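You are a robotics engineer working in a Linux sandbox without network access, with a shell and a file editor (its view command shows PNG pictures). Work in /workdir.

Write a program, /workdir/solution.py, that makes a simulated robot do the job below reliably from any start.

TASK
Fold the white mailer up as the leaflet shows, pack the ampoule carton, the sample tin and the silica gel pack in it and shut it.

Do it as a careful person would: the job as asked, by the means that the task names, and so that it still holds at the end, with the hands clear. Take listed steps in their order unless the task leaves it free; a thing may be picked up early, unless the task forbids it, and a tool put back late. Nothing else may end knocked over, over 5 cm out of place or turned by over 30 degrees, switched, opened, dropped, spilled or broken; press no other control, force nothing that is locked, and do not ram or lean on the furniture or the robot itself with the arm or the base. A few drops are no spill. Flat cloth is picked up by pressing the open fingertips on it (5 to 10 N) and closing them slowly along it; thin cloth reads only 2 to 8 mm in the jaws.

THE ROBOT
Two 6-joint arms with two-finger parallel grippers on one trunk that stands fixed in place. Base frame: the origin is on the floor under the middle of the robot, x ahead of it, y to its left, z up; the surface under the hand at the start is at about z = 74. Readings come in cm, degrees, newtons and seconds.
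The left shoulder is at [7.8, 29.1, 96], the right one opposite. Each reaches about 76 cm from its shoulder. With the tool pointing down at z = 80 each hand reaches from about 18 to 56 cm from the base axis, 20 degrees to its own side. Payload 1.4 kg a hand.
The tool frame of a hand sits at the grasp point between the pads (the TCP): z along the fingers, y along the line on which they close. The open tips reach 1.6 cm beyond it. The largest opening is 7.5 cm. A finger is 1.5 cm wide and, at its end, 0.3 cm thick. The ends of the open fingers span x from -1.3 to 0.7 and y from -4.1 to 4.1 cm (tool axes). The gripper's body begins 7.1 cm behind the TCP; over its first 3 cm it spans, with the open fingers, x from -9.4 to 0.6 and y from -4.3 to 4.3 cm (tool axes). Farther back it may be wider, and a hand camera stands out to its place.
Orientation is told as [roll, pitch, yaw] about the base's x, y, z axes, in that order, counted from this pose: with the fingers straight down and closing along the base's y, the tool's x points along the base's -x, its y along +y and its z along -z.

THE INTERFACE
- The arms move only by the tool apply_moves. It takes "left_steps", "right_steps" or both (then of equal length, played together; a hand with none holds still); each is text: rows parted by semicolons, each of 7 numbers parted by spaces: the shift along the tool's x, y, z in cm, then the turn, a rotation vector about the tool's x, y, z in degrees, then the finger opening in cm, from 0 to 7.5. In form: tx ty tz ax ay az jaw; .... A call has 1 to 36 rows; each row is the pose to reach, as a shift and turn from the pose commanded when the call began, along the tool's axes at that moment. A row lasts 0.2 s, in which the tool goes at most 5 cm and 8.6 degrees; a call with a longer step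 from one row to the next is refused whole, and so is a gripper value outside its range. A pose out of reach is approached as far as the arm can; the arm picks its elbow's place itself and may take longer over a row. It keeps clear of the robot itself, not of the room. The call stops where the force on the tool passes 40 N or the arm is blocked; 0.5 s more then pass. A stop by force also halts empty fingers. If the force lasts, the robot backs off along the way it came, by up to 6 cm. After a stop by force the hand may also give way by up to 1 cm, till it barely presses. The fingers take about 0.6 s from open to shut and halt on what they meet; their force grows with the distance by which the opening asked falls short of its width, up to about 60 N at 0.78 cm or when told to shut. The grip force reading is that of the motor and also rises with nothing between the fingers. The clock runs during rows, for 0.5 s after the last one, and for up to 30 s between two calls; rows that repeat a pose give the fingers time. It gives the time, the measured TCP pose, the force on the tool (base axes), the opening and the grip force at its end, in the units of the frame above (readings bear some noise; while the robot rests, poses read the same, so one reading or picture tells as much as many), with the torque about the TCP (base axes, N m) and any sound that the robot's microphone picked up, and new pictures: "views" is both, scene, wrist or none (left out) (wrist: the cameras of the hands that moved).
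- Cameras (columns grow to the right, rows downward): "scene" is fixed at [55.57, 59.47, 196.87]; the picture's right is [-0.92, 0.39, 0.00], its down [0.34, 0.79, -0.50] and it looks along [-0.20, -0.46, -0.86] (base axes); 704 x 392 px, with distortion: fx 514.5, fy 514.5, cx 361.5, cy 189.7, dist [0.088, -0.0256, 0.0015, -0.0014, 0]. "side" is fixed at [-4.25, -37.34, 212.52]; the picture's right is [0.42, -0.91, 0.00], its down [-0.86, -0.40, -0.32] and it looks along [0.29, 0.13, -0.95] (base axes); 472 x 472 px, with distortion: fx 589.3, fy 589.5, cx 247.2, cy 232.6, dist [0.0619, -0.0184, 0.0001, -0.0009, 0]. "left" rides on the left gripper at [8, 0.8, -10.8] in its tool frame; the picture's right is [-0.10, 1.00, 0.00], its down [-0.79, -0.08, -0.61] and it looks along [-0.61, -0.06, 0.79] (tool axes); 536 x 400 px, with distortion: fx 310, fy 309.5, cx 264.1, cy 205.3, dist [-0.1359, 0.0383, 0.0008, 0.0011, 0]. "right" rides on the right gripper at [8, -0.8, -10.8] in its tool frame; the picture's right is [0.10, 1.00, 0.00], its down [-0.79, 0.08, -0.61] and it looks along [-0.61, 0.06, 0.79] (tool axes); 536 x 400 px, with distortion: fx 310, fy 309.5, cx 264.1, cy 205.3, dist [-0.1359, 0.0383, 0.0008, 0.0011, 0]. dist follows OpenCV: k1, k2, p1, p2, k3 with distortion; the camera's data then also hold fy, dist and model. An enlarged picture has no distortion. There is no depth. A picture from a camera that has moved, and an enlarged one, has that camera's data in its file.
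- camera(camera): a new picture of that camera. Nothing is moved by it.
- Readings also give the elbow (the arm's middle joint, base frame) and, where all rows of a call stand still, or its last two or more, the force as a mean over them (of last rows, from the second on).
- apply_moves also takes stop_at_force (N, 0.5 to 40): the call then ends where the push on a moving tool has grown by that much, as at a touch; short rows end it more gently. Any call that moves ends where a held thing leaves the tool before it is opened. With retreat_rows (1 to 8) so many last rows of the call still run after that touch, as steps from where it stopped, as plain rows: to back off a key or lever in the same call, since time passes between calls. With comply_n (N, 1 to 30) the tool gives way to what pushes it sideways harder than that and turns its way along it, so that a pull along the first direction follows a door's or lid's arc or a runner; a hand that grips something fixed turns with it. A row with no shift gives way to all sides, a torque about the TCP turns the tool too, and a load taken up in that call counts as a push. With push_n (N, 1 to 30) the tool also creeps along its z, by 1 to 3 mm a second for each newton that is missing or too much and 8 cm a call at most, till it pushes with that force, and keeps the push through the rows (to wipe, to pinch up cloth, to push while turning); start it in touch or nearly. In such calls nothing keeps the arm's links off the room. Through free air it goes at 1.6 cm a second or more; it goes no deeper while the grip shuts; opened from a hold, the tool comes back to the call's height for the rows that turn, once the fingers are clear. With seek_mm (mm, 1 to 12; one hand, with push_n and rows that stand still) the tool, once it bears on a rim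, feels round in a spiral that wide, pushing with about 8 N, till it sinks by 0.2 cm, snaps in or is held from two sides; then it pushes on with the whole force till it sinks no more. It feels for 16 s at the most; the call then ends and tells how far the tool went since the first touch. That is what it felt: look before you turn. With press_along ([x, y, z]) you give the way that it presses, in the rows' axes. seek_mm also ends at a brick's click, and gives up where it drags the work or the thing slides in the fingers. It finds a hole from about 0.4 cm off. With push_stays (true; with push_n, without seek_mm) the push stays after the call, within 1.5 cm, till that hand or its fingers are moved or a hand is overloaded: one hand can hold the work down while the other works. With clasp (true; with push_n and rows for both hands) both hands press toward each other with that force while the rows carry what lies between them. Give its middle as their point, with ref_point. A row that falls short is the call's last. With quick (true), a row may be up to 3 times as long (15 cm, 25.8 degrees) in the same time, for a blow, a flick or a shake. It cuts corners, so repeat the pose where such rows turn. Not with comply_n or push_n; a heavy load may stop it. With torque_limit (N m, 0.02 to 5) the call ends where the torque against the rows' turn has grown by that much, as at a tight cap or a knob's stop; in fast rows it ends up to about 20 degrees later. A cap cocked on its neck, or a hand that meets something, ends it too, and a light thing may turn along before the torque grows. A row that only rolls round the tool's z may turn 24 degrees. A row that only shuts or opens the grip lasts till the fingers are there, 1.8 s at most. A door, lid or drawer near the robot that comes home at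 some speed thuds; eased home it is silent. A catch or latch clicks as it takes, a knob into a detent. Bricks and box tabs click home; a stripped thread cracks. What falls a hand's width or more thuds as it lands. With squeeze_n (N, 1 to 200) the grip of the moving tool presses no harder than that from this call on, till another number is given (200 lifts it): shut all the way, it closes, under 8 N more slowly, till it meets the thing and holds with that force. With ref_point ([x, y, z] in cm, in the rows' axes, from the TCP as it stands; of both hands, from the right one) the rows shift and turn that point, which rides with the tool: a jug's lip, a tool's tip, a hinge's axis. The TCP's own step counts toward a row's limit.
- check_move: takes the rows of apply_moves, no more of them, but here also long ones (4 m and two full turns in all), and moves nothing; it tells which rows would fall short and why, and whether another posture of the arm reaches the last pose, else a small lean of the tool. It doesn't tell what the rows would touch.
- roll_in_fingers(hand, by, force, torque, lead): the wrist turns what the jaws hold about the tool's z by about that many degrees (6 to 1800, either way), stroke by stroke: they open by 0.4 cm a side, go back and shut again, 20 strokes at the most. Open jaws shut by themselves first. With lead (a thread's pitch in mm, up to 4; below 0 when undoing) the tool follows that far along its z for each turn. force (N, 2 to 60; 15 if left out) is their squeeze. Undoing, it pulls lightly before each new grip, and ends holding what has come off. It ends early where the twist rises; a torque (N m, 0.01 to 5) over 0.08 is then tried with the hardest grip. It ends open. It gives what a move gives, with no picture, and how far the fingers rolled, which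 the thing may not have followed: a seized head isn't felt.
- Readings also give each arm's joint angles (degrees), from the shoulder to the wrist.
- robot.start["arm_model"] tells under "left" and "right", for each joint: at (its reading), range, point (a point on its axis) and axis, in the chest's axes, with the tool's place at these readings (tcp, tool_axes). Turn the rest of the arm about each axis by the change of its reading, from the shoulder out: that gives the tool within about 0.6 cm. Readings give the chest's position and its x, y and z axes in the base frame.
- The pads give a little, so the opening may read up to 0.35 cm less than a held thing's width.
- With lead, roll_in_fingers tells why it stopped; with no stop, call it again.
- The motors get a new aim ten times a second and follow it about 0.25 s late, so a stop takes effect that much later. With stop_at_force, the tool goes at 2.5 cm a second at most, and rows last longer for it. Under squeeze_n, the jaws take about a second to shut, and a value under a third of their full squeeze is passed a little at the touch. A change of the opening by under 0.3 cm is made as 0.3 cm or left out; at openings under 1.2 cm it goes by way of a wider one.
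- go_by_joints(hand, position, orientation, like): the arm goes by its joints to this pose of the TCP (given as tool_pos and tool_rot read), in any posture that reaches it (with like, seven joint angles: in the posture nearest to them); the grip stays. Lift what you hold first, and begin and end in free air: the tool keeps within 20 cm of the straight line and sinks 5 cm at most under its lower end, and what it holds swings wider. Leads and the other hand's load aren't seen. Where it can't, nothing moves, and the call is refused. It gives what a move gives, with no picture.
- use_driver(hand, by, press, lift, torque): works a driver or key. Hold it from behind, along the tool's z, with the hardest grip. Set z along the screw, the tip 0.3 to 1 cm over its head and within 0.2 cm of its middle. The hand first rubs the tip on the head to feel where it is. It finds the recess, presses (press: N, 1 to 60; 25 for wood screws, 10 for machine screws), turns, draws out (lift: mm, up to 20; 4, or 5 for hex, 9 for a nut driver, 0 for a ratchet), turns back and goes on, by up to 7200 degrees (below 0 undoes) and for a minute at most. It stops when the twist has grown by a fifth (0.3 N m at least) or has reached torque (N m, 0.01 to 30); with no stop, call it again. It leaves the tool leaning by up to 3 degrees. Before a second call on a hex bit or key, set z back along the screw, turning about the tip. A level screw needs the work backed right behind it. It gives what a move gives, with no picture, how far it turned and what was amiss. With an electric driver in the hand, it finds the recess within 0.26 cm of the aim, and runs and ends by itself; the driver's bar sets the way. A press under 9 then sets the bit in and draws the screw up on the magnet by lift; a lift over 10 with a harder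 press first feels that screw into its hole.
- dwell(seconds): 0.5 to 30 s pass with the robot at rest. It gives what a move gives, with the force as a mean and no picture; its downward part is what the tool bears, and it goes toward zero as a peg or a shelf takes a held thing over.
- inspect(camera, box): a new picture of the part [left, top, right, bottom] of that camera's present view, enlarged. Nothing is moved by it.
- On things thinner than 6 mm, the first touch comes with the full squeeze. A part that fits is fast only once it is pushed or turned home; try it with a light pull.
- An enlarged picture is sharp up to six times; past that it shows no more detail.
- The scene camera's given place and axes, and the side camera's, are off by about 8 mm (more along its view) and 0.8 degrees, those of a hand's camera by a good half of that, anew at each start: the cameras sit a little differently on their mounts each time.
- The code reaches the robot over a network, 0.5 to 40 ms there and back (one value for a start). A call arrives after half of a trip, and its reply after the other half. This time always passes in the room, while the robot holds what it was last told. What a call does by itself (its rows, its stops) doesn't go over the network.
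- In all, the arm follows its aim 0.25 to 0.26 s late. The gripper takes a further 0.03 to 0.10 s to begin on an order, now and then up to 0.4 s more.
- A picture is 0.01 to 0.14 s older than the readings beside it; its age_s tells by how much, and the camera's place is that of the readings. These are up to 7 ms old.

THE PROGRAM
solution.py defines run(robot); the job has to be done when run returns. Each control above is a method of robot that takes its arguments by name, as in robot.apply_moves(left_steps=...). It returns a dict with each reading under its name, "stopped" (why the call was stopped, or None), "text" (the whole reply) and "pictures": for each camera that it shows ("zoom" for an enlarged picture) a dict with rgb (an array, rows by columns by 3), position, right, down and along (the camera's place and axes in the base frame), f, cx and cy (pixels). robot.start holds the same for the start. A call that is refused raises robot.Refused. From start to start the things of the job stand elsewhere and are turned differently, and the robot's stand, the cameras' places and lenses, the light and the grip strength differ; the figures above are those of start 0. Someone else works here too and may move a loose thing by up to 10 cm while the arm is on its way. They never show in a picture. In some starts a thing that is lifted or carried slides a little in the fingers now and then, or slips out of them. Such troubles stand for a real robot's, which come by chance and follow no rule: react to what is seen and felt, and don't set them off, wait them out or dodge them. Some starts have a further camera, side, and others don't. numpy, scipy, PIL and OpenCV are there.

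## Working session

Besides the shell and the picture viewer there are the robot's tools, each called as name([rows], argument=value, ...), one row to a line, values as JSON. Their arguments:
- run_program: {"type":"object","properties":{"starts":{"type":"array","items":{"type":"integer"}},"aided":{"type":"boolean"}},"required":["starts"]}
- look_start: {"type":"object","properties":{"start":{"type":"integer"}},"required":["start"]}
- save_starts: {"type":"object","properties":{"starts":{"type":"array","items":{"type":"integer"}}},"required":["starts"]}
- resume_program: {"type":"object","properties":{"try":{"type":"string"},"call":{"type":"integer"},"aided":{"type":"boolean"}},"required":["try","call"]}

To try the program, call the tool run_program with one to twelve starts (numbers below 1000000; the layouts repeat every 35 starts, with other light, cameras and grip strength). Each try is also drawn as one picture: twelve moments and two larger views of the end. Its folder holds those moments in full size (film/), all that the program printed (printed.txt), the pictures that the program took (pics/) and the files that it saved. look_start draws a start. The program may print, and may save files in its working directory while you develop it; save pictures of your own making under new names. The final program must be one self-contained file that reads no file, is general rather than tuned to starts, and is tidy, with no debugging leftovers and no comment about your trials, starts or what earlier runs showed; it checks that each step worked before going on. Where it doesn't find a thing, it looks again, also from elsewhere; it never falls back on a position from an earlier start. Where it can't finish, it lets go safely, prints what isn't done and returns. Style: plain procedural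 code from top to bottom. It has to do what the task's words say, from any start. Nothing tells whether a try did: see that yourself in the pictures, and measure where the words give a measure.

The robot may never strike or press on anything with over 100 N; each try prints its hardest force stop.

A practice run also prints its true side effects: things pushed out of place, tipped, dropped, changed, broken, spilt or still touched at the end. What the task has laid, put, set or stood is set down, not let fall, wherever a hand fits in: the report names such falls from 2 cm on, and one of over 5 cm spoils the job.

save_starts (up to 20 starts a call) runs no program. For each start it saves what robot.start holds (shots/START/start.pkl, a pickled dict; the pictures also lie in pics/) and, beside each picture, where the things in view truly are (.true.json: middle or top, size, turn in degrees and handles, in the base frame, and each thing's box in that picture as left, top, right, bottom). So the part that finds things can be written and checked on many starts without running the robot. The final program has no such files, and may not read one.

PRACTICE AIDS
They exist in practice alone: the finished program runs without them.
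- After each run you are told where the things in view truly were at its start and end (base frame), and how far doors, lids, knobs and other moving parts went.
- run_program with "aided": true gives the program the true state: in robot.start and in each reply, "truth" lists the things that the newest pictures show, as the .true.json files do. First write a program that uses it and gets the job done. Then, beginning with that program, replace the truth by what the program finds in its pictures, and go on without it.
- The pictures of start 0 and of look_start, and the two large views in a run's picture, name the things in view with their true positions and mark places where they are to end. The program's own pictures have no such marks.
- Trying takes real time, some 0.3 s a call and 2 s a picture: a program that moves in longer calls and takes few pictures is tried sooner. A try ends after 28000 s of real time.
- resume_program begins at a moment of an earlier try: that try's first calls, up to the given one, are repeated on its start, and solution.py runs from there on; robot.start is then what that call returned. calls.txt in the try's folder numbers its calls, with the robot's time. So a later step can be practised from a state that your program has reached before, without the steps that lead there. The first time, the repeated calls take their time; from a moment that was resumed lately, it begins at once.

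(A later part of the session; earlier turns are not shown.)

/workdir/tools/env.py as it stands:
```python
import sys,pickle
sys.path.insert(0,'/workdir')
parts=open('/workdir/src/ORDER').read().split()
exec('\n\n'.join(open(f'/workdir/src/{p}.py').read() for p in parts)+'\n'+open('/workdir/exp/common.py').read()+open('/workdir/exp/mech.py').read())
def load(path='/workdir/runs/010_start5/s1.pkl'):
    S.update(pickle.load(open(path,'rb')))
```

```bash
cd /workdir && cat src/arm.py && cat exp/n2.py && wc -l src/*.py
```

```text
# ---------------------------------------------------------------- the arms
JOINTS = [0, 1, 3, 4, 5, 6]
DOWN = np.diag([-1.0, 1.0, -1.0])
TIP = np.array([-0.12, 0.0, 1.6])
STIFFNESS = np.array([260, 330, 320, 22, 17, 10.0])  # of the joints, N m per radian
# What is unknown about an arm: joint zeros, sag, base shift, base tilt, camera shift, camera tilt.
ERROR_MEAN = np.r_[np.zeros(6), 0, 0.03, 0.04, 0.55, 0.15, 0, np.zeros(12)]
ERROR_SPREAD = np.r_[0.4, 0.4, 0.4, 2.5, 2.5, 2.5, 0.001, 0.05, 0.08, 0.15, 0.2, 0.001,
                     1.2, 1.2, 0.8, 0.3, 0.4, 0.1, 0.45, 0.45, 0.45, 0.45, 0.45, 0.45]


def from_rpy(rpy):
    return turn(Z, rpy[2]) @ turn(Y, rpy[1]) @ turn(X, rpy[0]) @ DOWN


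def to_rpy(rot):
    return Rotation.from_matrix(rot @ DOWN).as_euler("xyz", degrees=True)


def set_up(robot):
    start = robot.start
    chest, axes = np.array(start["chest position"]), np.array(start["chest axes"]).T
    S.update(robot=robot, reply=start, arm={}, error={}, aim={}, jaw={}, meant={}, clicks=0, locked={},
             angles=dict.fromkeys(PANELS, 0.0), tints={}, things={}, lays=[], sightings=[])
    for hand in HANDS:
        m = start["arm_model"][hand]
        S["arm"][hand] = dict(
            at=np.array(m["at"])[JOINTS], limits=np.array(m["range"])[JOINTS],
            points=np.array(m["point"])[JOINTS] @ axes.T + chest, axes=unit(np.array(m["axis"])[JOINTS] @ axes.T),
            tcp=axes @ m["tcp"] + chest, rot=Rotation.from_matrix(axes @ np.array(m["tool_axes"]).T).as_matrix())
        S["error"][hand] = ERROR_MEAN.copy()
        S["aim"][hand] = read_pose(hand)
        S["jaw"][hand] = start[hand + "_width"]


def read_pose(hand):
    return np.array(S["reply"][hand + "_tool_pos"]), from_rpy(S["reply"][hand + "_tool_rot"])


def read_joints(hand):
    return np.array(S["reply"][hand + "_joint angles"])[JOINTS]


def chain(hand, q):
    """The TCP's place and axes, and each joint's place and axis, as the motors would read them."""
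    arm = S["arm"][hand]
    rot, shift, points, axes = np.eye(3), np.zeros(3), [], []
    for point, axis, angle in zip(arm["points"], arm["axes"], q - arm["at"]):
        points.append(rot @ point + shift)
        axes.append(rot @ axis)
        rot = rot @ turn(axis, angle)
        shift = points[-1] - rot @ point
    return rot @ arm["tcp"] + shift, rot @ arm["rot"], np.array(points), np.array(axes)


def weight_torques(hand, q):
    p, rot, points, axes = chain(hand, q)
    middles = [(points[1] + points[2]) / 2, (points[2] + points[3]) / 2, points[4], p + rot @ (-4.4, 0, -10)]
    torques = np.zeros(6)
    for middle, mass, last in zip(middles, (1.3, 1.0, 0.7, 0.8), (2, 3, 4, 6)):
        torques[:last] += (axes[:last] * cross(middle - points[:last], -0.098 * mass * Z)).sum(1)
    return torques


def true_chain(hand, q, error=None, torques=None):
    """Like chain, but where the arm truly is."""
    error = S["error"][hand] if error is None else error
    torques = weight_torques(hand, q) if torques is None else torques
    p, rot, points, axes = chain(hand, q + error[:6] + error[6:12] * torques)
    foot, tilt = S["arm"][hand]["points"][0], from_vector(error[15:18])
    shift = foot + error[12:15] - tilt @ foot
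    return tilt @ p + shift, tilt @ rot, points @ tilt.T + shift, axes @ tilt.T


def solve(hand, tip, rot, q, rounds=30):
    """The joint readings that truly bring the fingertips to a pose, and by how much they miss it.

    Near the end of the reach the attitude gives way before the place does."""
    low, high = (S["arm"][hand]["limits"] + (2, -2)).T
    low[2] = 12
    for weight in (20, 4):
        for _ in range(rounds):
            p, now, points, axes = true_chain(hand, q)
            p = p + now @ TIP
            miss = np.r_[tip - p, np.radians(weight * to_vector(rot @ now.T))]
            if np.linalg.norm(miss) < 0.01:
                return q, 0.0
            jac = np.vstack([cross(axes, p - points).T, weight * axes.T])
            for _ in range(2):
                step = np.degrees(np.linalg.solve(jac.T @ jac + (0.5 + miss @ miss) * np.eye(6), jac.T @ miss))
                jac[:, ((q <= low) & (step < 0)) | ((q >= high) & (step > 0))] = 0
            q = np.clip(q + step * min(1, 25 / max(np.abs(step).max(), 1e-9)), low, high)
    return q, np.linalg.norm(miss)


def tip_pose(hand):
    """Where the middle between the fingertips truly is, and the tool's axes."""
    q = read_joints(hand)
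    p, rot = true_chain(hand, q)[:2]
    p = p + read_pose(hand)[0] - chain(hand, q)[0]
    return p + rot @ TIP, rot


def aimed_pose(hand):
    """The true pose that the arm was last told to take, and the joint readings that go with it."""
    p, rot = S["aim"][hand]
    q = read_joints(hand)
    for _ in range(4):
        now, now_rot, points, axes = chain(hand, q)
        jac = np.vstack([cross(axes, now - points).T, 20 * axes.T])
        miss = np.r_[p - now, np.radians(20 * to_vector(rot @ now_rot.T))]
        q = q + np.degrees(np.linalg.solve(jac.T @ jac + 0.5 * np.eye(6), jac.T @ miss))
    p, rot = true_chain(hand, q)[:2]
    return p + rot @ TIP, rot, q


def bridge(start, end):
    """Rows that lead from one (TCP place, axes) to another (TCP place, axes, opening) in allowed steps."""
    twist = to_vector(end[1] @ start[1].T)
    count = int(max(np.linalg.norm(end[0] - start[0]) / 1.0, np.linalg.norm(twist) / 4)) + 1
    return [(start[0] + t * (end[0] - start[0]), from_vector(t * twist) @ start[1], end[2])
            for t in np.arange(1, count + 1) / count]


def padded(rows):
    count = max(map(len, rows.values()))
    return {hand: poses + poses[-1:] * (count - len(poses)) for hand, poses in rows.items()}


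def as_steps(hand, poses):
    """Poses (TCP place, axes, opening) in the form that the robot takes."""
    p0, rot0 = S["aim"][hand]
    return {hand + "_steps": ";".join(
        " ".join("%.3f" % v for v in (*(rot0.T @ (p - p0)), *to_vector(rot0.T @ rot), np.clip(jaw, 0, 7.5)))
        for p, rot, jaw in poses)}


def send(rows, carrying=False, **options):
    """Play rows of (TCP place, axes, opening) as the motors read them, for one hand or both.

    Card that slides out of the jaws ends a call; the remaining rows are then played on.
    Gives False if the touch that was asked for by stop_at_force came."""
    for hand in rows:
        S["meant"].pop(hand, None)
    while len(next(iter(rows.values()))):
        steps = {}
        for hand, poses in rows.items():
            steps.update(as_steps(hand, poses[:36]))
        reply = S["reply"] = S["robot"].apply_moves(**steps, **options)
        S["clicks"] += sum(line.count("click") for line in reply["text"].split("\n") if "heard" in line)
        for hand, poses in rows.items():
            S["aim"][hand], S["jaw"][hand] = poses[:36][-1][:2], poses[:36][-1][2]
        if reply["stopped"] and "left the tool" in reply["stopped"] and not carrying:
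            row = int(re.search(r"row (\d+)", reply["stopped"]).group(1))
            rest = {hand: rows[hand][min(row, len(rows[hand]) - 1):] if hand in rows else [(*S["aim"][hand], S["jaw"][hand])]
                    for hand in HANDS}
            S["aim"] = {hand: read_pose(hand) for hand in HANDS}
            lead = padded({hand: bridge(S["aim"][hand], rest[hand][0]) for hand in HANDS})
            rows = padded({hand: lead[hand] + rest[hand][1:] for hand in HANDS})
        elif reply["stopped"]:
            S["aim"], S["meant"] = {hand: read_pose(hand) for hand in HANDS}, {}
            if "stop_at_force" in options and "left the tool" not in reply["stopped"]:
                return False
            raise Trouble(reply["stopped"])
        else:
            for hand in rows:
                short = re.search(hand + " hand out of reach.*", reply["text"])
                if short:
                    take_up_aim(hand)
                    raise Trouble(short.group())
            rows = {hand: poses[36:] for hand, poses in rows.items()}
    return True


def take_up_aim(hand):
    """Make the robot aim at the pose that the hand has, after a call that left its aim unknown."""
    p, rot = S["aim"][hand] = read_pose(hand)
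    S["meant"].pop(hand, None)
    try:
        S["reply"] = S["robot"].go_by_joints(hand=hand, position=p.tolist(), orientation=to_rpy(rot).tolist())
    except S["robot"].Refused:
        pass


def move(paths, step=2.5, **options):
    """Take the fingertips through true poses (tip, axes, opening[, push in N]), at most step cm in a row.

    paths holds one list of poses for each hand that moves; the lists are played together.
    A push is made by aiming the soft joints beyond the pose."""
    paths = {hand: [(np.asarray(pose[0], float), *pose[1:], np.zeros(3))[:4] for pose in path] for hand, path in paths.items()}
    last = {hand: meant_pose(hand) for hand in paths}
    joints = {hand: aimed_pose(hand)[2] for hand in paths}
    rows = {hand: [] for hand in paths}
    for i in range(max(map(len, paths.values()))):
        goals = {hand: path[min(i, len(path) - 1)] for hand, path in paths.items()}
        turns = {hand: to_vector(goals[hand][1] @ last[hand][1].T) for hand in paths}
        count = max(max(np.linalg.norm(goals[hand][0] - last[hand][0]) / step,
                        np.linalg.norm(goals[hand][3] - last[hand][3]) / 5,
                        np.linalg.norm(turns[hand]) / min(7.0, 3 + 2.5 * step), 1) for hand in paths)
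        count = int(np.ceil(count - 1e-6))
        for hand in paths:
            (p0, rot0, jaw0, push0), (p1, _, jaw1, push1) = last[hand], goals[hand]
            for t in np.arange(1, count + 1) / count:
                tip = p0 + t * (p1 - p0)
                q, miss = solve(hand, tip, from_vector(t * turns[hand]) @ rot0, joints[hand])
                if miss > 1.5:
                    raise Trouble("the %s hand cannot reach %s" % (hand, np.round(p1, 1)))
                joints[hand] = q
                points, axes = chain(hand, q)[2:]
                give = np.degrees(cross(axes, (tip - points) / 100) @ (push0 + t * (push1 - push0)) / STIFFNESS)
                rows[hand].append((*chain(hand, q + give)[:2], jaw0 + t * (jaw1 - jaw0)))
        last = goals
    done = send(rows, **options)
    if done:
        S["meant"].update(last)
    return done


def meant_pose(hand):
    """The last pose of the last path, or else the pose that the arm aims at."""
    return S["meant"].get(hand) or (*aimed_pose(hand)[:2], S["jaw"][hand], np.zeros(3))


def swing(hand, tip, rot, jaw=None, **options):
    """Go through free air by turning all joints evenly, and let the arm settle."""
    q0 = aimed_pose(hand)[2]
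    for roll in (q0[5], 90, -90):
        q1, miss = solve(hand, np.asarray(tip, float), rot, np.r_[q0[:5], roll])
        if miss < 0.05:
            break
    if miss > 1.5:
        raise Trouble("the %s hand cannot reach %s" % (hand, np.round(tip, 1)))
    jaw = S["jaw"][hand] if jaw is None else jaw
    for count in range(2, 200):
        poses = [S["aim"][hand]] + [chain(hand, q0 + t * (q1 - q0))[:2] for t in np.arange(1, count + 1) / count]
        if all(np.linalg.norm(b[0] - a[0]) < 4.5 and np.linalg.norm(to_vector(b[1] @ a[1].T)) < 8
               for a, b in zip(poses, poses[1:])):
            break
    return send({hand: [(p, r, jaw) for p, r in poses[1:] + poses[-1:] * 2]}, **options)
SQ=72
def job():
    swing("right", W(13, 6, 22.5), att(180, 40), 5)
    if S["angles"]["tuck"] < 28:
        crease_tuck()
    fold_tuck()
    survey({"tuck": (20, 121, 135)})
    if S["angles"]["tuck"] < 100:
        raise Trouble("the tuck flap did not fold")
    move({"right": [astride(0, 107, 4.2)] * 2}, step=0.6)
    leave_wing(-1)
    square_wing()
    move({"right": [astride(0, 126, 4.2)] * 2}, step=0.6)
    swing("left", W(-20, 6, 12), att(50, -20, 25, -1), 0)
    swing("left", *brace_pose(13, 2, 2))
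    survey()
    move({"left": [brace_pose(8, 1.5), brace_pose(3, 1.2)]}, step=1.5)
    move({"left": [brace_pose(3, -0.2)]}, step=0.4)
    knots = ((10, 126, 4.2), (22, 126, 4), (35, 126, 3.8), (48, 126, 3.6), (55, 126, 3.5), (62, 126, 3.4),
             (69, 126, 3.2), (71, 110, 2.8), (71, 100, 2.6))
    move({"right": [astride(*knot) for knot in knots]}, step=0.6)
    rot = turn(V(1, 0, 0), 25) @ att(180, 25)

    def on_lid(angle, newtons=0):
        return contact("lid", {"back": 90, "lid": angle}, 0, 21.6, rot, 6, finger=-1), rot, 6, -newtons * Z

    move({"right": [on_lid(71)]}, step=0.5)
    move({"right": [on_lid(78, 2), on_lid(86, 4), on_lid(91, 6), on_lid(92, 10), on_lid(92, 10)]}, step=0.4)
    move({"right": [on_lid(85), on_lid(70)]}, step=1)
    shift("right", 7 * Z)
    shift("left", V(0, 1.5, 0), V(-10, 2, 3))
    swing("left", W(-22, 2, 13), att(90, 10, 25, -1), 0)
    S["angles"].update({"back": 91, "lid": 91, "tuck": 88, "wing L": 90, "wing R": 91})


    take_stock({"lid": (-40, S["angles"]["lid"], 95)});print('shut',is_shut())
def run(robot):
    restore(robot);S['jaw']={'left':0,'right':5.7}
    staged([job])
   239 src/arm.py
   378 src/arrange.py
   121 src/calib.py
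   342 src/fold.py
    50 src/head.py
   204 src/lid.py
    16 src/main.py
    59 src/model.py
    77 src/pack.py
    64 src/steps.py
   267 src/survey.py
   154 src/table.py
   175 src/touch.py
    80 src/vision.py
  2226 total
```

```bash
cd /workdir && cat src/touch.py && cat tools/dry.py | head -80
```

```text
# ---------------------------------------------------------------- touching the mailer
def W(x, y, z):
    """A point of the mailer's frame in the base frame."""
    origin, axes = box_frame()
    return origin + axes @ np.array([x, y, z], float)


def V(x, y, z):
    """A direction of the mailer's frame in the base frame."""
    return box_frame()[1] @ np.array([x, y, z], float)


def B(p):
    """A point of the base frame in the mailer's frame."""
    origin, axes = box_frame()
    return (p - origin) @ axes


def att(heading, lean=0, bank=0, side=1):
    """Tool axes relative to the mailer; side = -1 gives the mirror image.

    The hand's broad side points along heading, it leans away from that side and banks to the right of it."""
    if side < 0:
        heading, bank = 180 - heading, -bank
    return turn(Z, S["box"][2] + heading) @ turn(X, bank) @ turn(Y, -lean) @ DOWN


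def keyed(knots, attitudes, side=1):
    """An attitude that changes smoothly with an angle."""
    return lambda t: att(*[np.interp(t, knots, column) for column in zip(*attitudes)], side)


def normal(name, angles):
    return box_frame()[1] @ panel_frames(angles)[name][0][:, 2]


def tip_corners(rot, jaw):
    return np.array([[x, s * (jaw / 2 + y), 0] for x in (-0.67, 0.67) for s in (1, -1) for y in (0, 0.3)]) @ rot.T


def contact(name, angles, x, y, rot, jaw=0, face=-1, finger=0):
    """Where the hand must be for a fingertip to touch this point of a panel's outer (-1) or inner (1) face."""
    n = normal(name, angles) * face
    corners, off = tip_corners(rot, jaw), 0
    if finger:
        off = -rot[:, 1] * finger * jaw / 2
        corners = corners[(corners @ rot[:, 1]) * finger > 0] + off
    return W(*on_panel(name, angles, x, y, face * CARD / 2)) + off - n * (corners @ n).min()


def against(name, angles, x, y, rot, jaw=0, face=-1):
    """Like contact, but the panel's edge may also rest on the side of a finger."""
    back = np.arange(0, 6.8, 0.15)[:, None]
    wide = 0.67 - np.linspace(0, 1, 6) * (1.35 + 0.9 * back)
    thick = jaw / 2 + np.interp(back, [0, 2.5, 6.7], [0.3, 0.8, 2.7]) + 0 * wide
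    skin = np.vstack([np.c_[wide.ravel(), s * thick.ravel(), -(back + 0 * wide).ravel()] for s in (1, -1)])
    axes = box_frame()[1] @ panel_frames(angles)[name][0]
    local = skin @ rot.T @ axes + [x, y, 0]
    outline = np.array(PANELS[name][3], np.float32)
    over = np.array([cv2.pointPolygonTest(outline, (float(a), float(b)), False) >= 0 for a, b in local[:, :2]])
    return W(*on_panel(name, angles, x, y, face * CARD / 2)) - face * axes[:, 2] * (face * local[over, 2]).min()


def force(hand):
    return np.array(S["reply"][hand + "_contact_force"])


def hand_on(side):
    return HANDS[side > 0]


def named(panel, side):
    return panel + (" R" if side > 0 else " L")


def shift(hand, *ways, step=2.5):
    """Move a hand by these offsets from its last pose, keeping its attitude."""
    p, rot, jaw, _ = meant_pose(hand)
    move({hand: [(p + way, rot, jaw) for way in ways]}, step=step)


def set_jaw(hand, jaw):
    p, rot, _, _ = meant_pose(hand)
    move({hand: [(p, rot, jaw)] * 2})
    return S["reply"][hand + "_width"]


def press(hand, newtons):
    """Press down where the hand is, without pushing sideways."""
    p, rot, jaw, push = meant_pose(hand)
    for wanted in (0.65 * newtons, newtons):
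        push = push - (wanted * Z - force(hand)) * (0.6, 0.6, 1)
        move({hand: [(p, rot, jaw, push)]}, step=0.3)


def confirm_place():
    before = S["box"]
    survey()
    if np.abs((S["box"] - before) / (2, 2, 6)).max() > 1:
        raise Trouble("the mailer has been moved")


def hold(hand, x, y, rot, newtons=20, jaw=0, above=5):
    """Come down on the card and pin it to the table."""
    def spot(height):
        return W(x, y, CARD + height) - Z * tip_corners(rot, jaw)[:, 2].min() * (jaw > 0)

    swing(hand, spot(above + 3), rot, jaw)
    confirm_place()
    move({hand: [(spot(above), rot, jaw), (spot(1.2), rot, jaw)]}, step=2)
    move({hand: [(spot(0.03), rot, jaw), (spot(0.03), rot, jaw, -5 * Z)]}, step=0.3)
    press(hand, newtons)
    survey()


def let_up(hand, height):
    back = -0.8 * meant_pose(hand)[1][:, 2]
    shift(hand, 0 * back, back, back + height * Z, step=1.5)


def unpinch(hand):
    """Open the jaws and draw the hand back along its fingers."""
    shift(hand, 0 * Z)
    set_jaw(hand, 3)
    shift(hand, -8 * meant_pose(hand)[1][:, 2], step=1.5)


def park(side):
    """Take a hand to its place beside and above the mailer, from where its camera sees it."""
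    swing(hand_on(side), W(18 * side, -4, 16), att(165, 26, 0, side), 7.5)


def take_stock(ranges=None):
    """Park both hands, the one nearer to the middle first, and survey the mailer from there."""
    def wrist_out(side):
        p, rot = meant_pose(hand_on(side))[:2]
        return side * B(p + rot @ (-4.4, 0, -18))[0]

    for side in sorted((-1, 1), key=wrist_out):
        park(side)
    survey(ranges)


def attempt(action):
    """Whether an action went through without trouble."""
    try:
        action()
    except (Trouble, S["robot"].Refused) as trouble:
        print("While letting go:", trouble)
        return False
    return True


def put_down(hand):
    """If the hand holds a thing, lower it until it rests."""
    p, rot = tip_pose(hand)
    if S["reply"][hand + "_finger_force"] > 5 and S["reply"][hand + "_width"] > 2.5:
        attempt(lambda: move({hand: [(np.r_[p[:2], TABLE + 0.4], rot, 0)]}, step=0.4, stop_at_force=8, carrying=True))


def back_off():
    """Let go of whatever the hands touch and draw them clear, by any way that is free."""
    for side in sorted((-1, 1), key=lambda side: abs(force(hand_on(side))[2])):
        hand = hand_on(side)
        put_down(hand)
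        if S["angles"][named("wing", side)] > 160:
            attempt(lambda: leave_wing(side))
        p, rot = tip_pose(hand)
        low = max(0, TABLE + 14 - p[2])
        back, out = -min(low, 9) * rot[:, 2], -5 * side * Y
        for ways in ([0.3 * back, back, back + (low - back[2]) * Z + out], [low * Z, low * Z + out], [out]):
            if S["reply"][hand + "_finger_force"] > 5:
                attempt(lambda: set_jaw(hand, min(7.5, S["reply"][hand + "_width"] + 1.5)))
            if attempt(lambda: shift(hand, *ways, step=1)):
                break
exec(open('/workdir/tools/plan.py').read())
D={'ang':{},'skip':(),'pose':{},'n':0}
def state(ang,skip=()): D['ang']=dict(ang);D['skip']=skip;D['cl']=cloud(ang,skip=('base',)+tuple(skip));D['all']=cloud(ang)
def put(hand,p,R,j=0): D['pose'][hand]=(p,R,j,np.zeros(3))
def meant_pose(hand): return D['pose'][hand]
def tip_pose(hand): return D['pose'][hand][:2]
def force(hand): return np.array([0,0,18.])
def move(paths,step=2.5,**k):
    import inspect
    for hand,path in paths.items():
        worst=[];other=D['pose'].get(HANDS[hand=='left'])
        for pose in path:
            pose=(np.asarray(pose[0],float),*pose[1:],np.zeros(3))[:4];last=D['pose'].get(hand,pose)
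            v=to_vector(pose[1]@last[1].T);n=int(max(np.linalg.norm(pose[0]-last[0])/1.2,np.linalg.norm(v)/8,0))+1;w=[]
            for t in np.arange(1,n+1)/n:
                w.append(score(hand,last[0]+t*(pose[0]-last[0]),from_vector(t*v)@last[1],last[2]+t*(pose[2]-last[2]),D['cl'],other and other[:3]))
            worst.append(min(w));D['pose'][hand]=pose
        f=inspect.stack()[1]
        bad=[(i,w) for i,w in enumerate(worst) if w[0]<D.get('thr',.3)]
        if bad:print(f.function,f.lineno,hand[0],'/%d'%len(worst),' '.join('%d:%.1f(%s)'%(i,*w) for i,w in bad))
def swing(hand,p,R,jaw=None,**k):
    import inspect
    last=D['pose'].get(hand);jaw=(last[2] if last else 0) if jaw is None else jaw
    if last is not None:
        q0=ik(hand,last[0],last[1])[0];q1,m,_=ik(hand,np.asarray(p,float),R);w=[];other=D['pose'].get(HANDS[hand=='left']);n=int(np.abs(q1-q0).max()/6)+2
        for t in np.arange(1,n+1)/n:
            q=q0+t*(q1-q0);Q[hand]=q;tp,tr=true_chain(hand,q)[:2]
            w.append((*score(hand,tp+tr@TIP,tr,jaw,D['all'],other and other[:3],slope=9,cap=2),round(t,2)))
            c=D['all'];d=np.linalg.norm(c[0]-tp-tr@TIP,axis=1);w.append((d.min()-2.5,'tip:'+c[1][d.argmin()],round(t,2)))
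        f=inspect.stack()[1];b=min(w)
        if b[0]<D.get('thr',.3) or m>.1:print(f.function,f.lineno,hand[0],'SWING %.1f(%s)@%s miss %.1f'%(*b,m))
    put(hand,p,R,jaw)
def show(*a,**k):pass
report=zoom=rebox=extra=mark=show
S['reply']={'left_width':0,'right_width':0}
```

```bash
cd /workdir && cat tools/plan.py | head -80; cat exp/common.py | head -120; ls runs | tail -20
```

```text
exec(open('/workdir/tools/env.py').read());exec(open('/workdir/tools/shape.py').read())
from scipy.optimize import minimize
load('/workdir/runs/024_start5/s1.pkl');S['error']={h:ERROR_MEAN.copy() for h in HANDS};S['box']=np.array([38.5,0,-90.])
def _pts(poly,g=.8):
    P=np.array(poly,float);o=[]
    for a,b in zip(P,np.roll(P,-1,0)):
        n=max(1,int(np.linalg.norm(b-a)/.5));o+=list(a+np.outer(np.arange(n)/n,b-a))
    for x in np.arange(P[:,0].min()+.4,P[:,0].max(),g):
        for y in np.arange(P[:,1].min()+.4,P[:,1].max(),g):
            if cv2.pointPolygonTest(P.astype('f4'),(x,y),False)>0:o.append([x,y])
    return np.c_[np.array(o),np.full(len(o),CARD/2)]
PP={n:_pts(p[3]) for n,p in PANELS.items()}
def cloud(angles,skip=()):
    o,a=box_frame();F=panel_frames(angles);ns=[n for n in PP if n not in skip]
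    return np.vstack([(PP[n]@F[n][0].T+F[n][1])@a.T+o for n in ns]),np.concatenate([[n]*len(PP[n]) for n in ns])
_H={}
def hulls(jaw):
    jaw=round(jaw,1)
    if jaw not in _H:
        P=hand_pieces(jaw);P['wrist']=boxpts((-8.4,-.4),(-4,4),(-15,-27))
        _H[jaw]={n:(v-TIP,np.unique(ConvexHull(v-TIP).equations.round(4),axis=0)) for n,v in P.items()}
    return _H[jaw]
def verts(tip,R,jaw): return np.vstack([v for v,_ in hulls(jaw).values()])@R.T+tip
def handcloud(tip,R,jaw):
    o=[]
    for v,_ in hulls(jaw).values():
        i,j=np.triu_indices(len(v),1);k=slice(None,None,1+len(i)//60);o+=[v,(v[i[k]]+v[j[k]])/2]
    return np.vstack(o)@R.T+tip
Q={};STAND=52
def ik(hand,tip,R):
    q,m=solve(hand,tip,R,Q.get(hand,S['arm'][hand]['at']).copy(),25)
    for r in (90,-90):
        if m>1:
            q2,m2=solve(hand,tip,R,np.r_[S['arm'][hand]['at'][:5],r],25)
            if m2<m:q,m=q2,m2
    if m<.05:Q[hand]=q
    L=S['arm'][hand]['limits'];return q,m,np.minimum(q-L[:,0],L[:,1]-q).min()
def score(hand,tip,R,jaw,cl,other=None,slope=.22,cap=1.5,doik=True):
    """worst slack in cm and what causes it"""
    pts,names=cl;loc=(pts-tip)@R;near=np.abs(loc+[0,0,12]).max(1)<17;loc=loc[near];nm=names[near];out=[(3,'free')]
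    d=np.minimum(np.linalg.norm(loc-[0,jaw/2,0],axis=1),np.linalg.norm(loc+[0,jaw/2,0],axis=1))
    keep=d>2;loc,nm,d=loc[keep],nm[keep],d[keep];need=np.minimum(slope*(d-1.5),cap)
    if len(loc):
        for n,(v,E) in hulls(jaw).items():
            s=((loc@E[:,:3].T+E[:,3]).max(1)-.12-need)*cap/np.maximum(need,.5);i=s.argmin();out.append((s[i],n+':'+nm[i]))
    Vv=verts(tip,R,jaw);far=np.linalg.norm(Vv-tip,axis=1)>7
    out.append(((Vv[far,2]-TABLE-1.5).min(),'table'));low=Vv[:,2]<93
    if low.any():out.append((Vv[low,0].min()-17,'shelf'))
    Hc=handcloud(tip,R,jaw);Hc=Hc[(Hc[:,2]<104)];out.append((np.maximum(Hc[:,1]+7,STAND+.25*(Hc[:,2]-74)-Hc[:,0]).min(),'stand'))
    if other is not None:
        lo=(handcloud(*other)-tip)@R
        out.append((min((lo@E[:,:3].T+E[:,3]).max(1).min() for v,E in hulls(jaw).values())-2,'other'))
        out.append((np.linalg.norm(tip+R@[-4.8,0,-17]-other[0]-other[1]@[-4.8,0,-17])-17.5,'wrists'))
    if doik:
        q,m,mg=ik(hand,tip,R);out.append(((mg-10)/6-3*m,'ik'))
    return min(out)
def search(hand,frames,starts,n=1,show=2,**k):
    """frames: (tip or f(R)->tip, jaw, cloud, other); attitudes: n keyframes, linear between"""
    T=np.linspace(0,n-1,len(frames));res=[]
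    def atts(v):
        v=v.reshape(n,3);return [[np.interp(t,range(n),v[:,i]) for i in range(3)] for t in T]
    def ev(v):
        return [score(hand,f[0](att(*a)) if callable(f[0]) else f[0],att(*a),*f[1:],**k) for f,a in zip(frames,atts(v))]
    def cost(v):
        s=np.array([e[0] for e in ev(v)]);return np.log(np.exp(-3*np.minimum(s,1.5)).sum())/3+.002*np.abs(np.diff(v.reshape(n,3),axis=0)).sum()
    for s in starts:
        v=np.array(s,float).ravel();v=np.tile(v,n) if len(v)==3 else v
        r=minimize(cost,v,method='Nelder-Mead',options=dict(initial_simplex=np.vstack([v,v+14*np.eye(len(v))]),maxfev=90*n,xatol=1,fatol=.02));res.append((r.fun,r.x))
    for f,v in sorted(res,key=lambda r:r[0])[:show]:print('%.2f'%f,v.reshape(n,3).round().tolist(),' '.join('%.1f(%s)'%e for e in ev(v)))
def check(hand,frames,A,**k):
    print(' '.join('%.1f(%s)'%score(hand,f[0],att(*a),*f[1:],**k) for f,a in zip(frames,A)))
def jam(hand,p,R,n):
    q,m,mg=ik(hand,p,R);pts,ax=chain(hand,q)[2:];J=cross(ax,(p-pts)/100).T;C=J@np.diag(1/STIFFNESS)@J.T*100;K=np.linalg.inv(C)
    return 'Kzx/Kxx %.2f  Kxx %.1f  Czx/Cxx %.2f Cxx %.2f ik %.1f %.0f'%(-Z@K@n/(n@K@n),n@K@n,Z@C@n/(n@C@n),n@C@n,m,mg)
def wrist(p,R): return p+R@[-4.8,0,-17]
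def wrist_caps(hand,q):
    """capsules (a,b,r) of the wrist motor, wrist link and forearm"""
    tp,tr,pts,ax=true_chain(hand,q);c=tp+tr@[-4.4,0,-16.63];o=unit(pts[4]-c)
    return {'j5':(c+2*o,c+7.3*o,3.3),'j4':(c+5*o,pts[3],3.6),'fore':(pts[3],pts[2],4.2)}
def capdist(P,a,b,r):
import pickle, time
np.set_printoptions(precision=2, suppress=True, linewidth=160)
def truth(reply=None):
    return {t['name'].replace('white mailer ',''):t for t in (reply or S['reply']).get('truth',[])}
def true_box(T):
    m=T['white mailer'];c=np.array(m['centre']);a0=m['yaw'];es=[0];ws=[20]
    for k,t in T.items():
        if 'outer wall' in k:
            d=np.array(t['pivot'])-c; sg=1 if 'right' in k else -1
            es.append(wrap(np.degrees(np.arctan2(sg*d[1],sg*d[0]))-a0));ws.append(d@d)
    return np.r_[c[:2],a0+np.average(es,weights=ws)]
def report(tag,cam=None):
    r=S['robot'].camera(camera='scene') if cam else S['reply']
    T=truth(r); m=T.get('white mailer',{})
    print('#',tag,'t',S['reply']['time'],m.get('centre'),m.get('yaw'),m.get('tilt'),{k:round(t['now']) for k,t in T.items() if abs(t.get('now',0))>0.6})
    return T
def extra():
    for l in S['reply']['text'].split('\n'):
        if not l.startswith(('left_','right_','time','chest','head','left joints','right joints')): print('   >>',l)
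def save_state(name):
    pickle.dump({k:v for k,v in S.items() if k not in('robot','reply','took','shots')}|{'sightings':[{k:v for k,v in s.items() if k not in('rgb','white','hidden','tint','light')}|{'rgb':np.zeros((400,536,0))} for s in S['sightings']]},open(name+'.pkl','wb'))
def angs(*names):
    T=truth(); m=T.get('white mailer',{})
    return [T[n]['now'] if n in T else None for n in names],m.get('centre'),m.get('yaw'),m.get('tilt')
def zoom(tag,c=(0,2,4),r=20,cams=('scene','side')):
    ims=[]
    for cam in cams:
        key='cam_'+cam
        if key not in S: S[key]=look(cam)
        sh=S[key];P=W(*c);u=project(sh,P)[0];k=r*sh['f'][0]/np.linalg.norm(P-sh['pose'][0])
        h,w=sh['rgb'].shape[:2]
        rep=S['robot'].inspect(camera=cam,box=[int(max(0,u[0]-k)),int(max(0,u[1]-k)),int(min(w,u[0]+k)),int(min(h,u[1]+k))])
        im=rep['pictures']['zoom']['rgb'];ims.append(cv2.resize(im,(int(500*im.shape[1]/im.shape[0]),500),interpolation=cv2.INTER_AREA))
    cv2.imwrite('z_%s.png'%tag,np.hstack(ims)[...,::-1])
def show(tag,*names):
    a=angs(*names);print('  ',tag,*[x for h in HANDS for x in(h[0],B(tip_pose(h)[0]).round(1),(np.array(S['reply'][h+'_contact_force'])@box_frame()[1]).round().astype(int))],*['-' if v is None else round(v) for v in a[0]],'|',*(a[1] or [])[:2],a[2],a[3] or '')
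def guarded(f):
    def run(robot):
        restore(robot);S['strict']=True
        try: f()
        except Trouble as e:
            import traceback;print([(x.name,x.lineno) for x in traceback.extract_tb(e.__traceback__)],e);show('end');report('end','side');zoom('end',(0,0,4),22)
    return run
def mark(name): save_state(name);print('saved',name,'t',S['reply']['time'])
def peek(hand,tag,c,r):
    sh=look(hand);P=W(*c);u=project(sh,P)[0];k=r*sh['f'][0]/np.linalg.norm(P-sh['pose'][0]);h,w=sh['rgb'].shape[:2]
    rep=S['robot'].inspect(camera=hand,box=[int(max(0,u[0]-k)),int(max(0,u[1]-k)),int(min(w,u[0]+k)),int(min(h,u[1]+k))])
    cv2.imwrite('z_%s.png'%tag,rep['pictures']['zoom']['rgb'][...,::-1])
122_start1006
122_start1007
122_start1008
122_start1009
122_start1010
122_start1011
123_start1010
124_start1010
124_start125
124_start130
125_start1012
125_start1013
125_start1014
125_start1015
125_start1016
125_start1017
125_start1018
125_start1019
126_start1019
127_start1019
```

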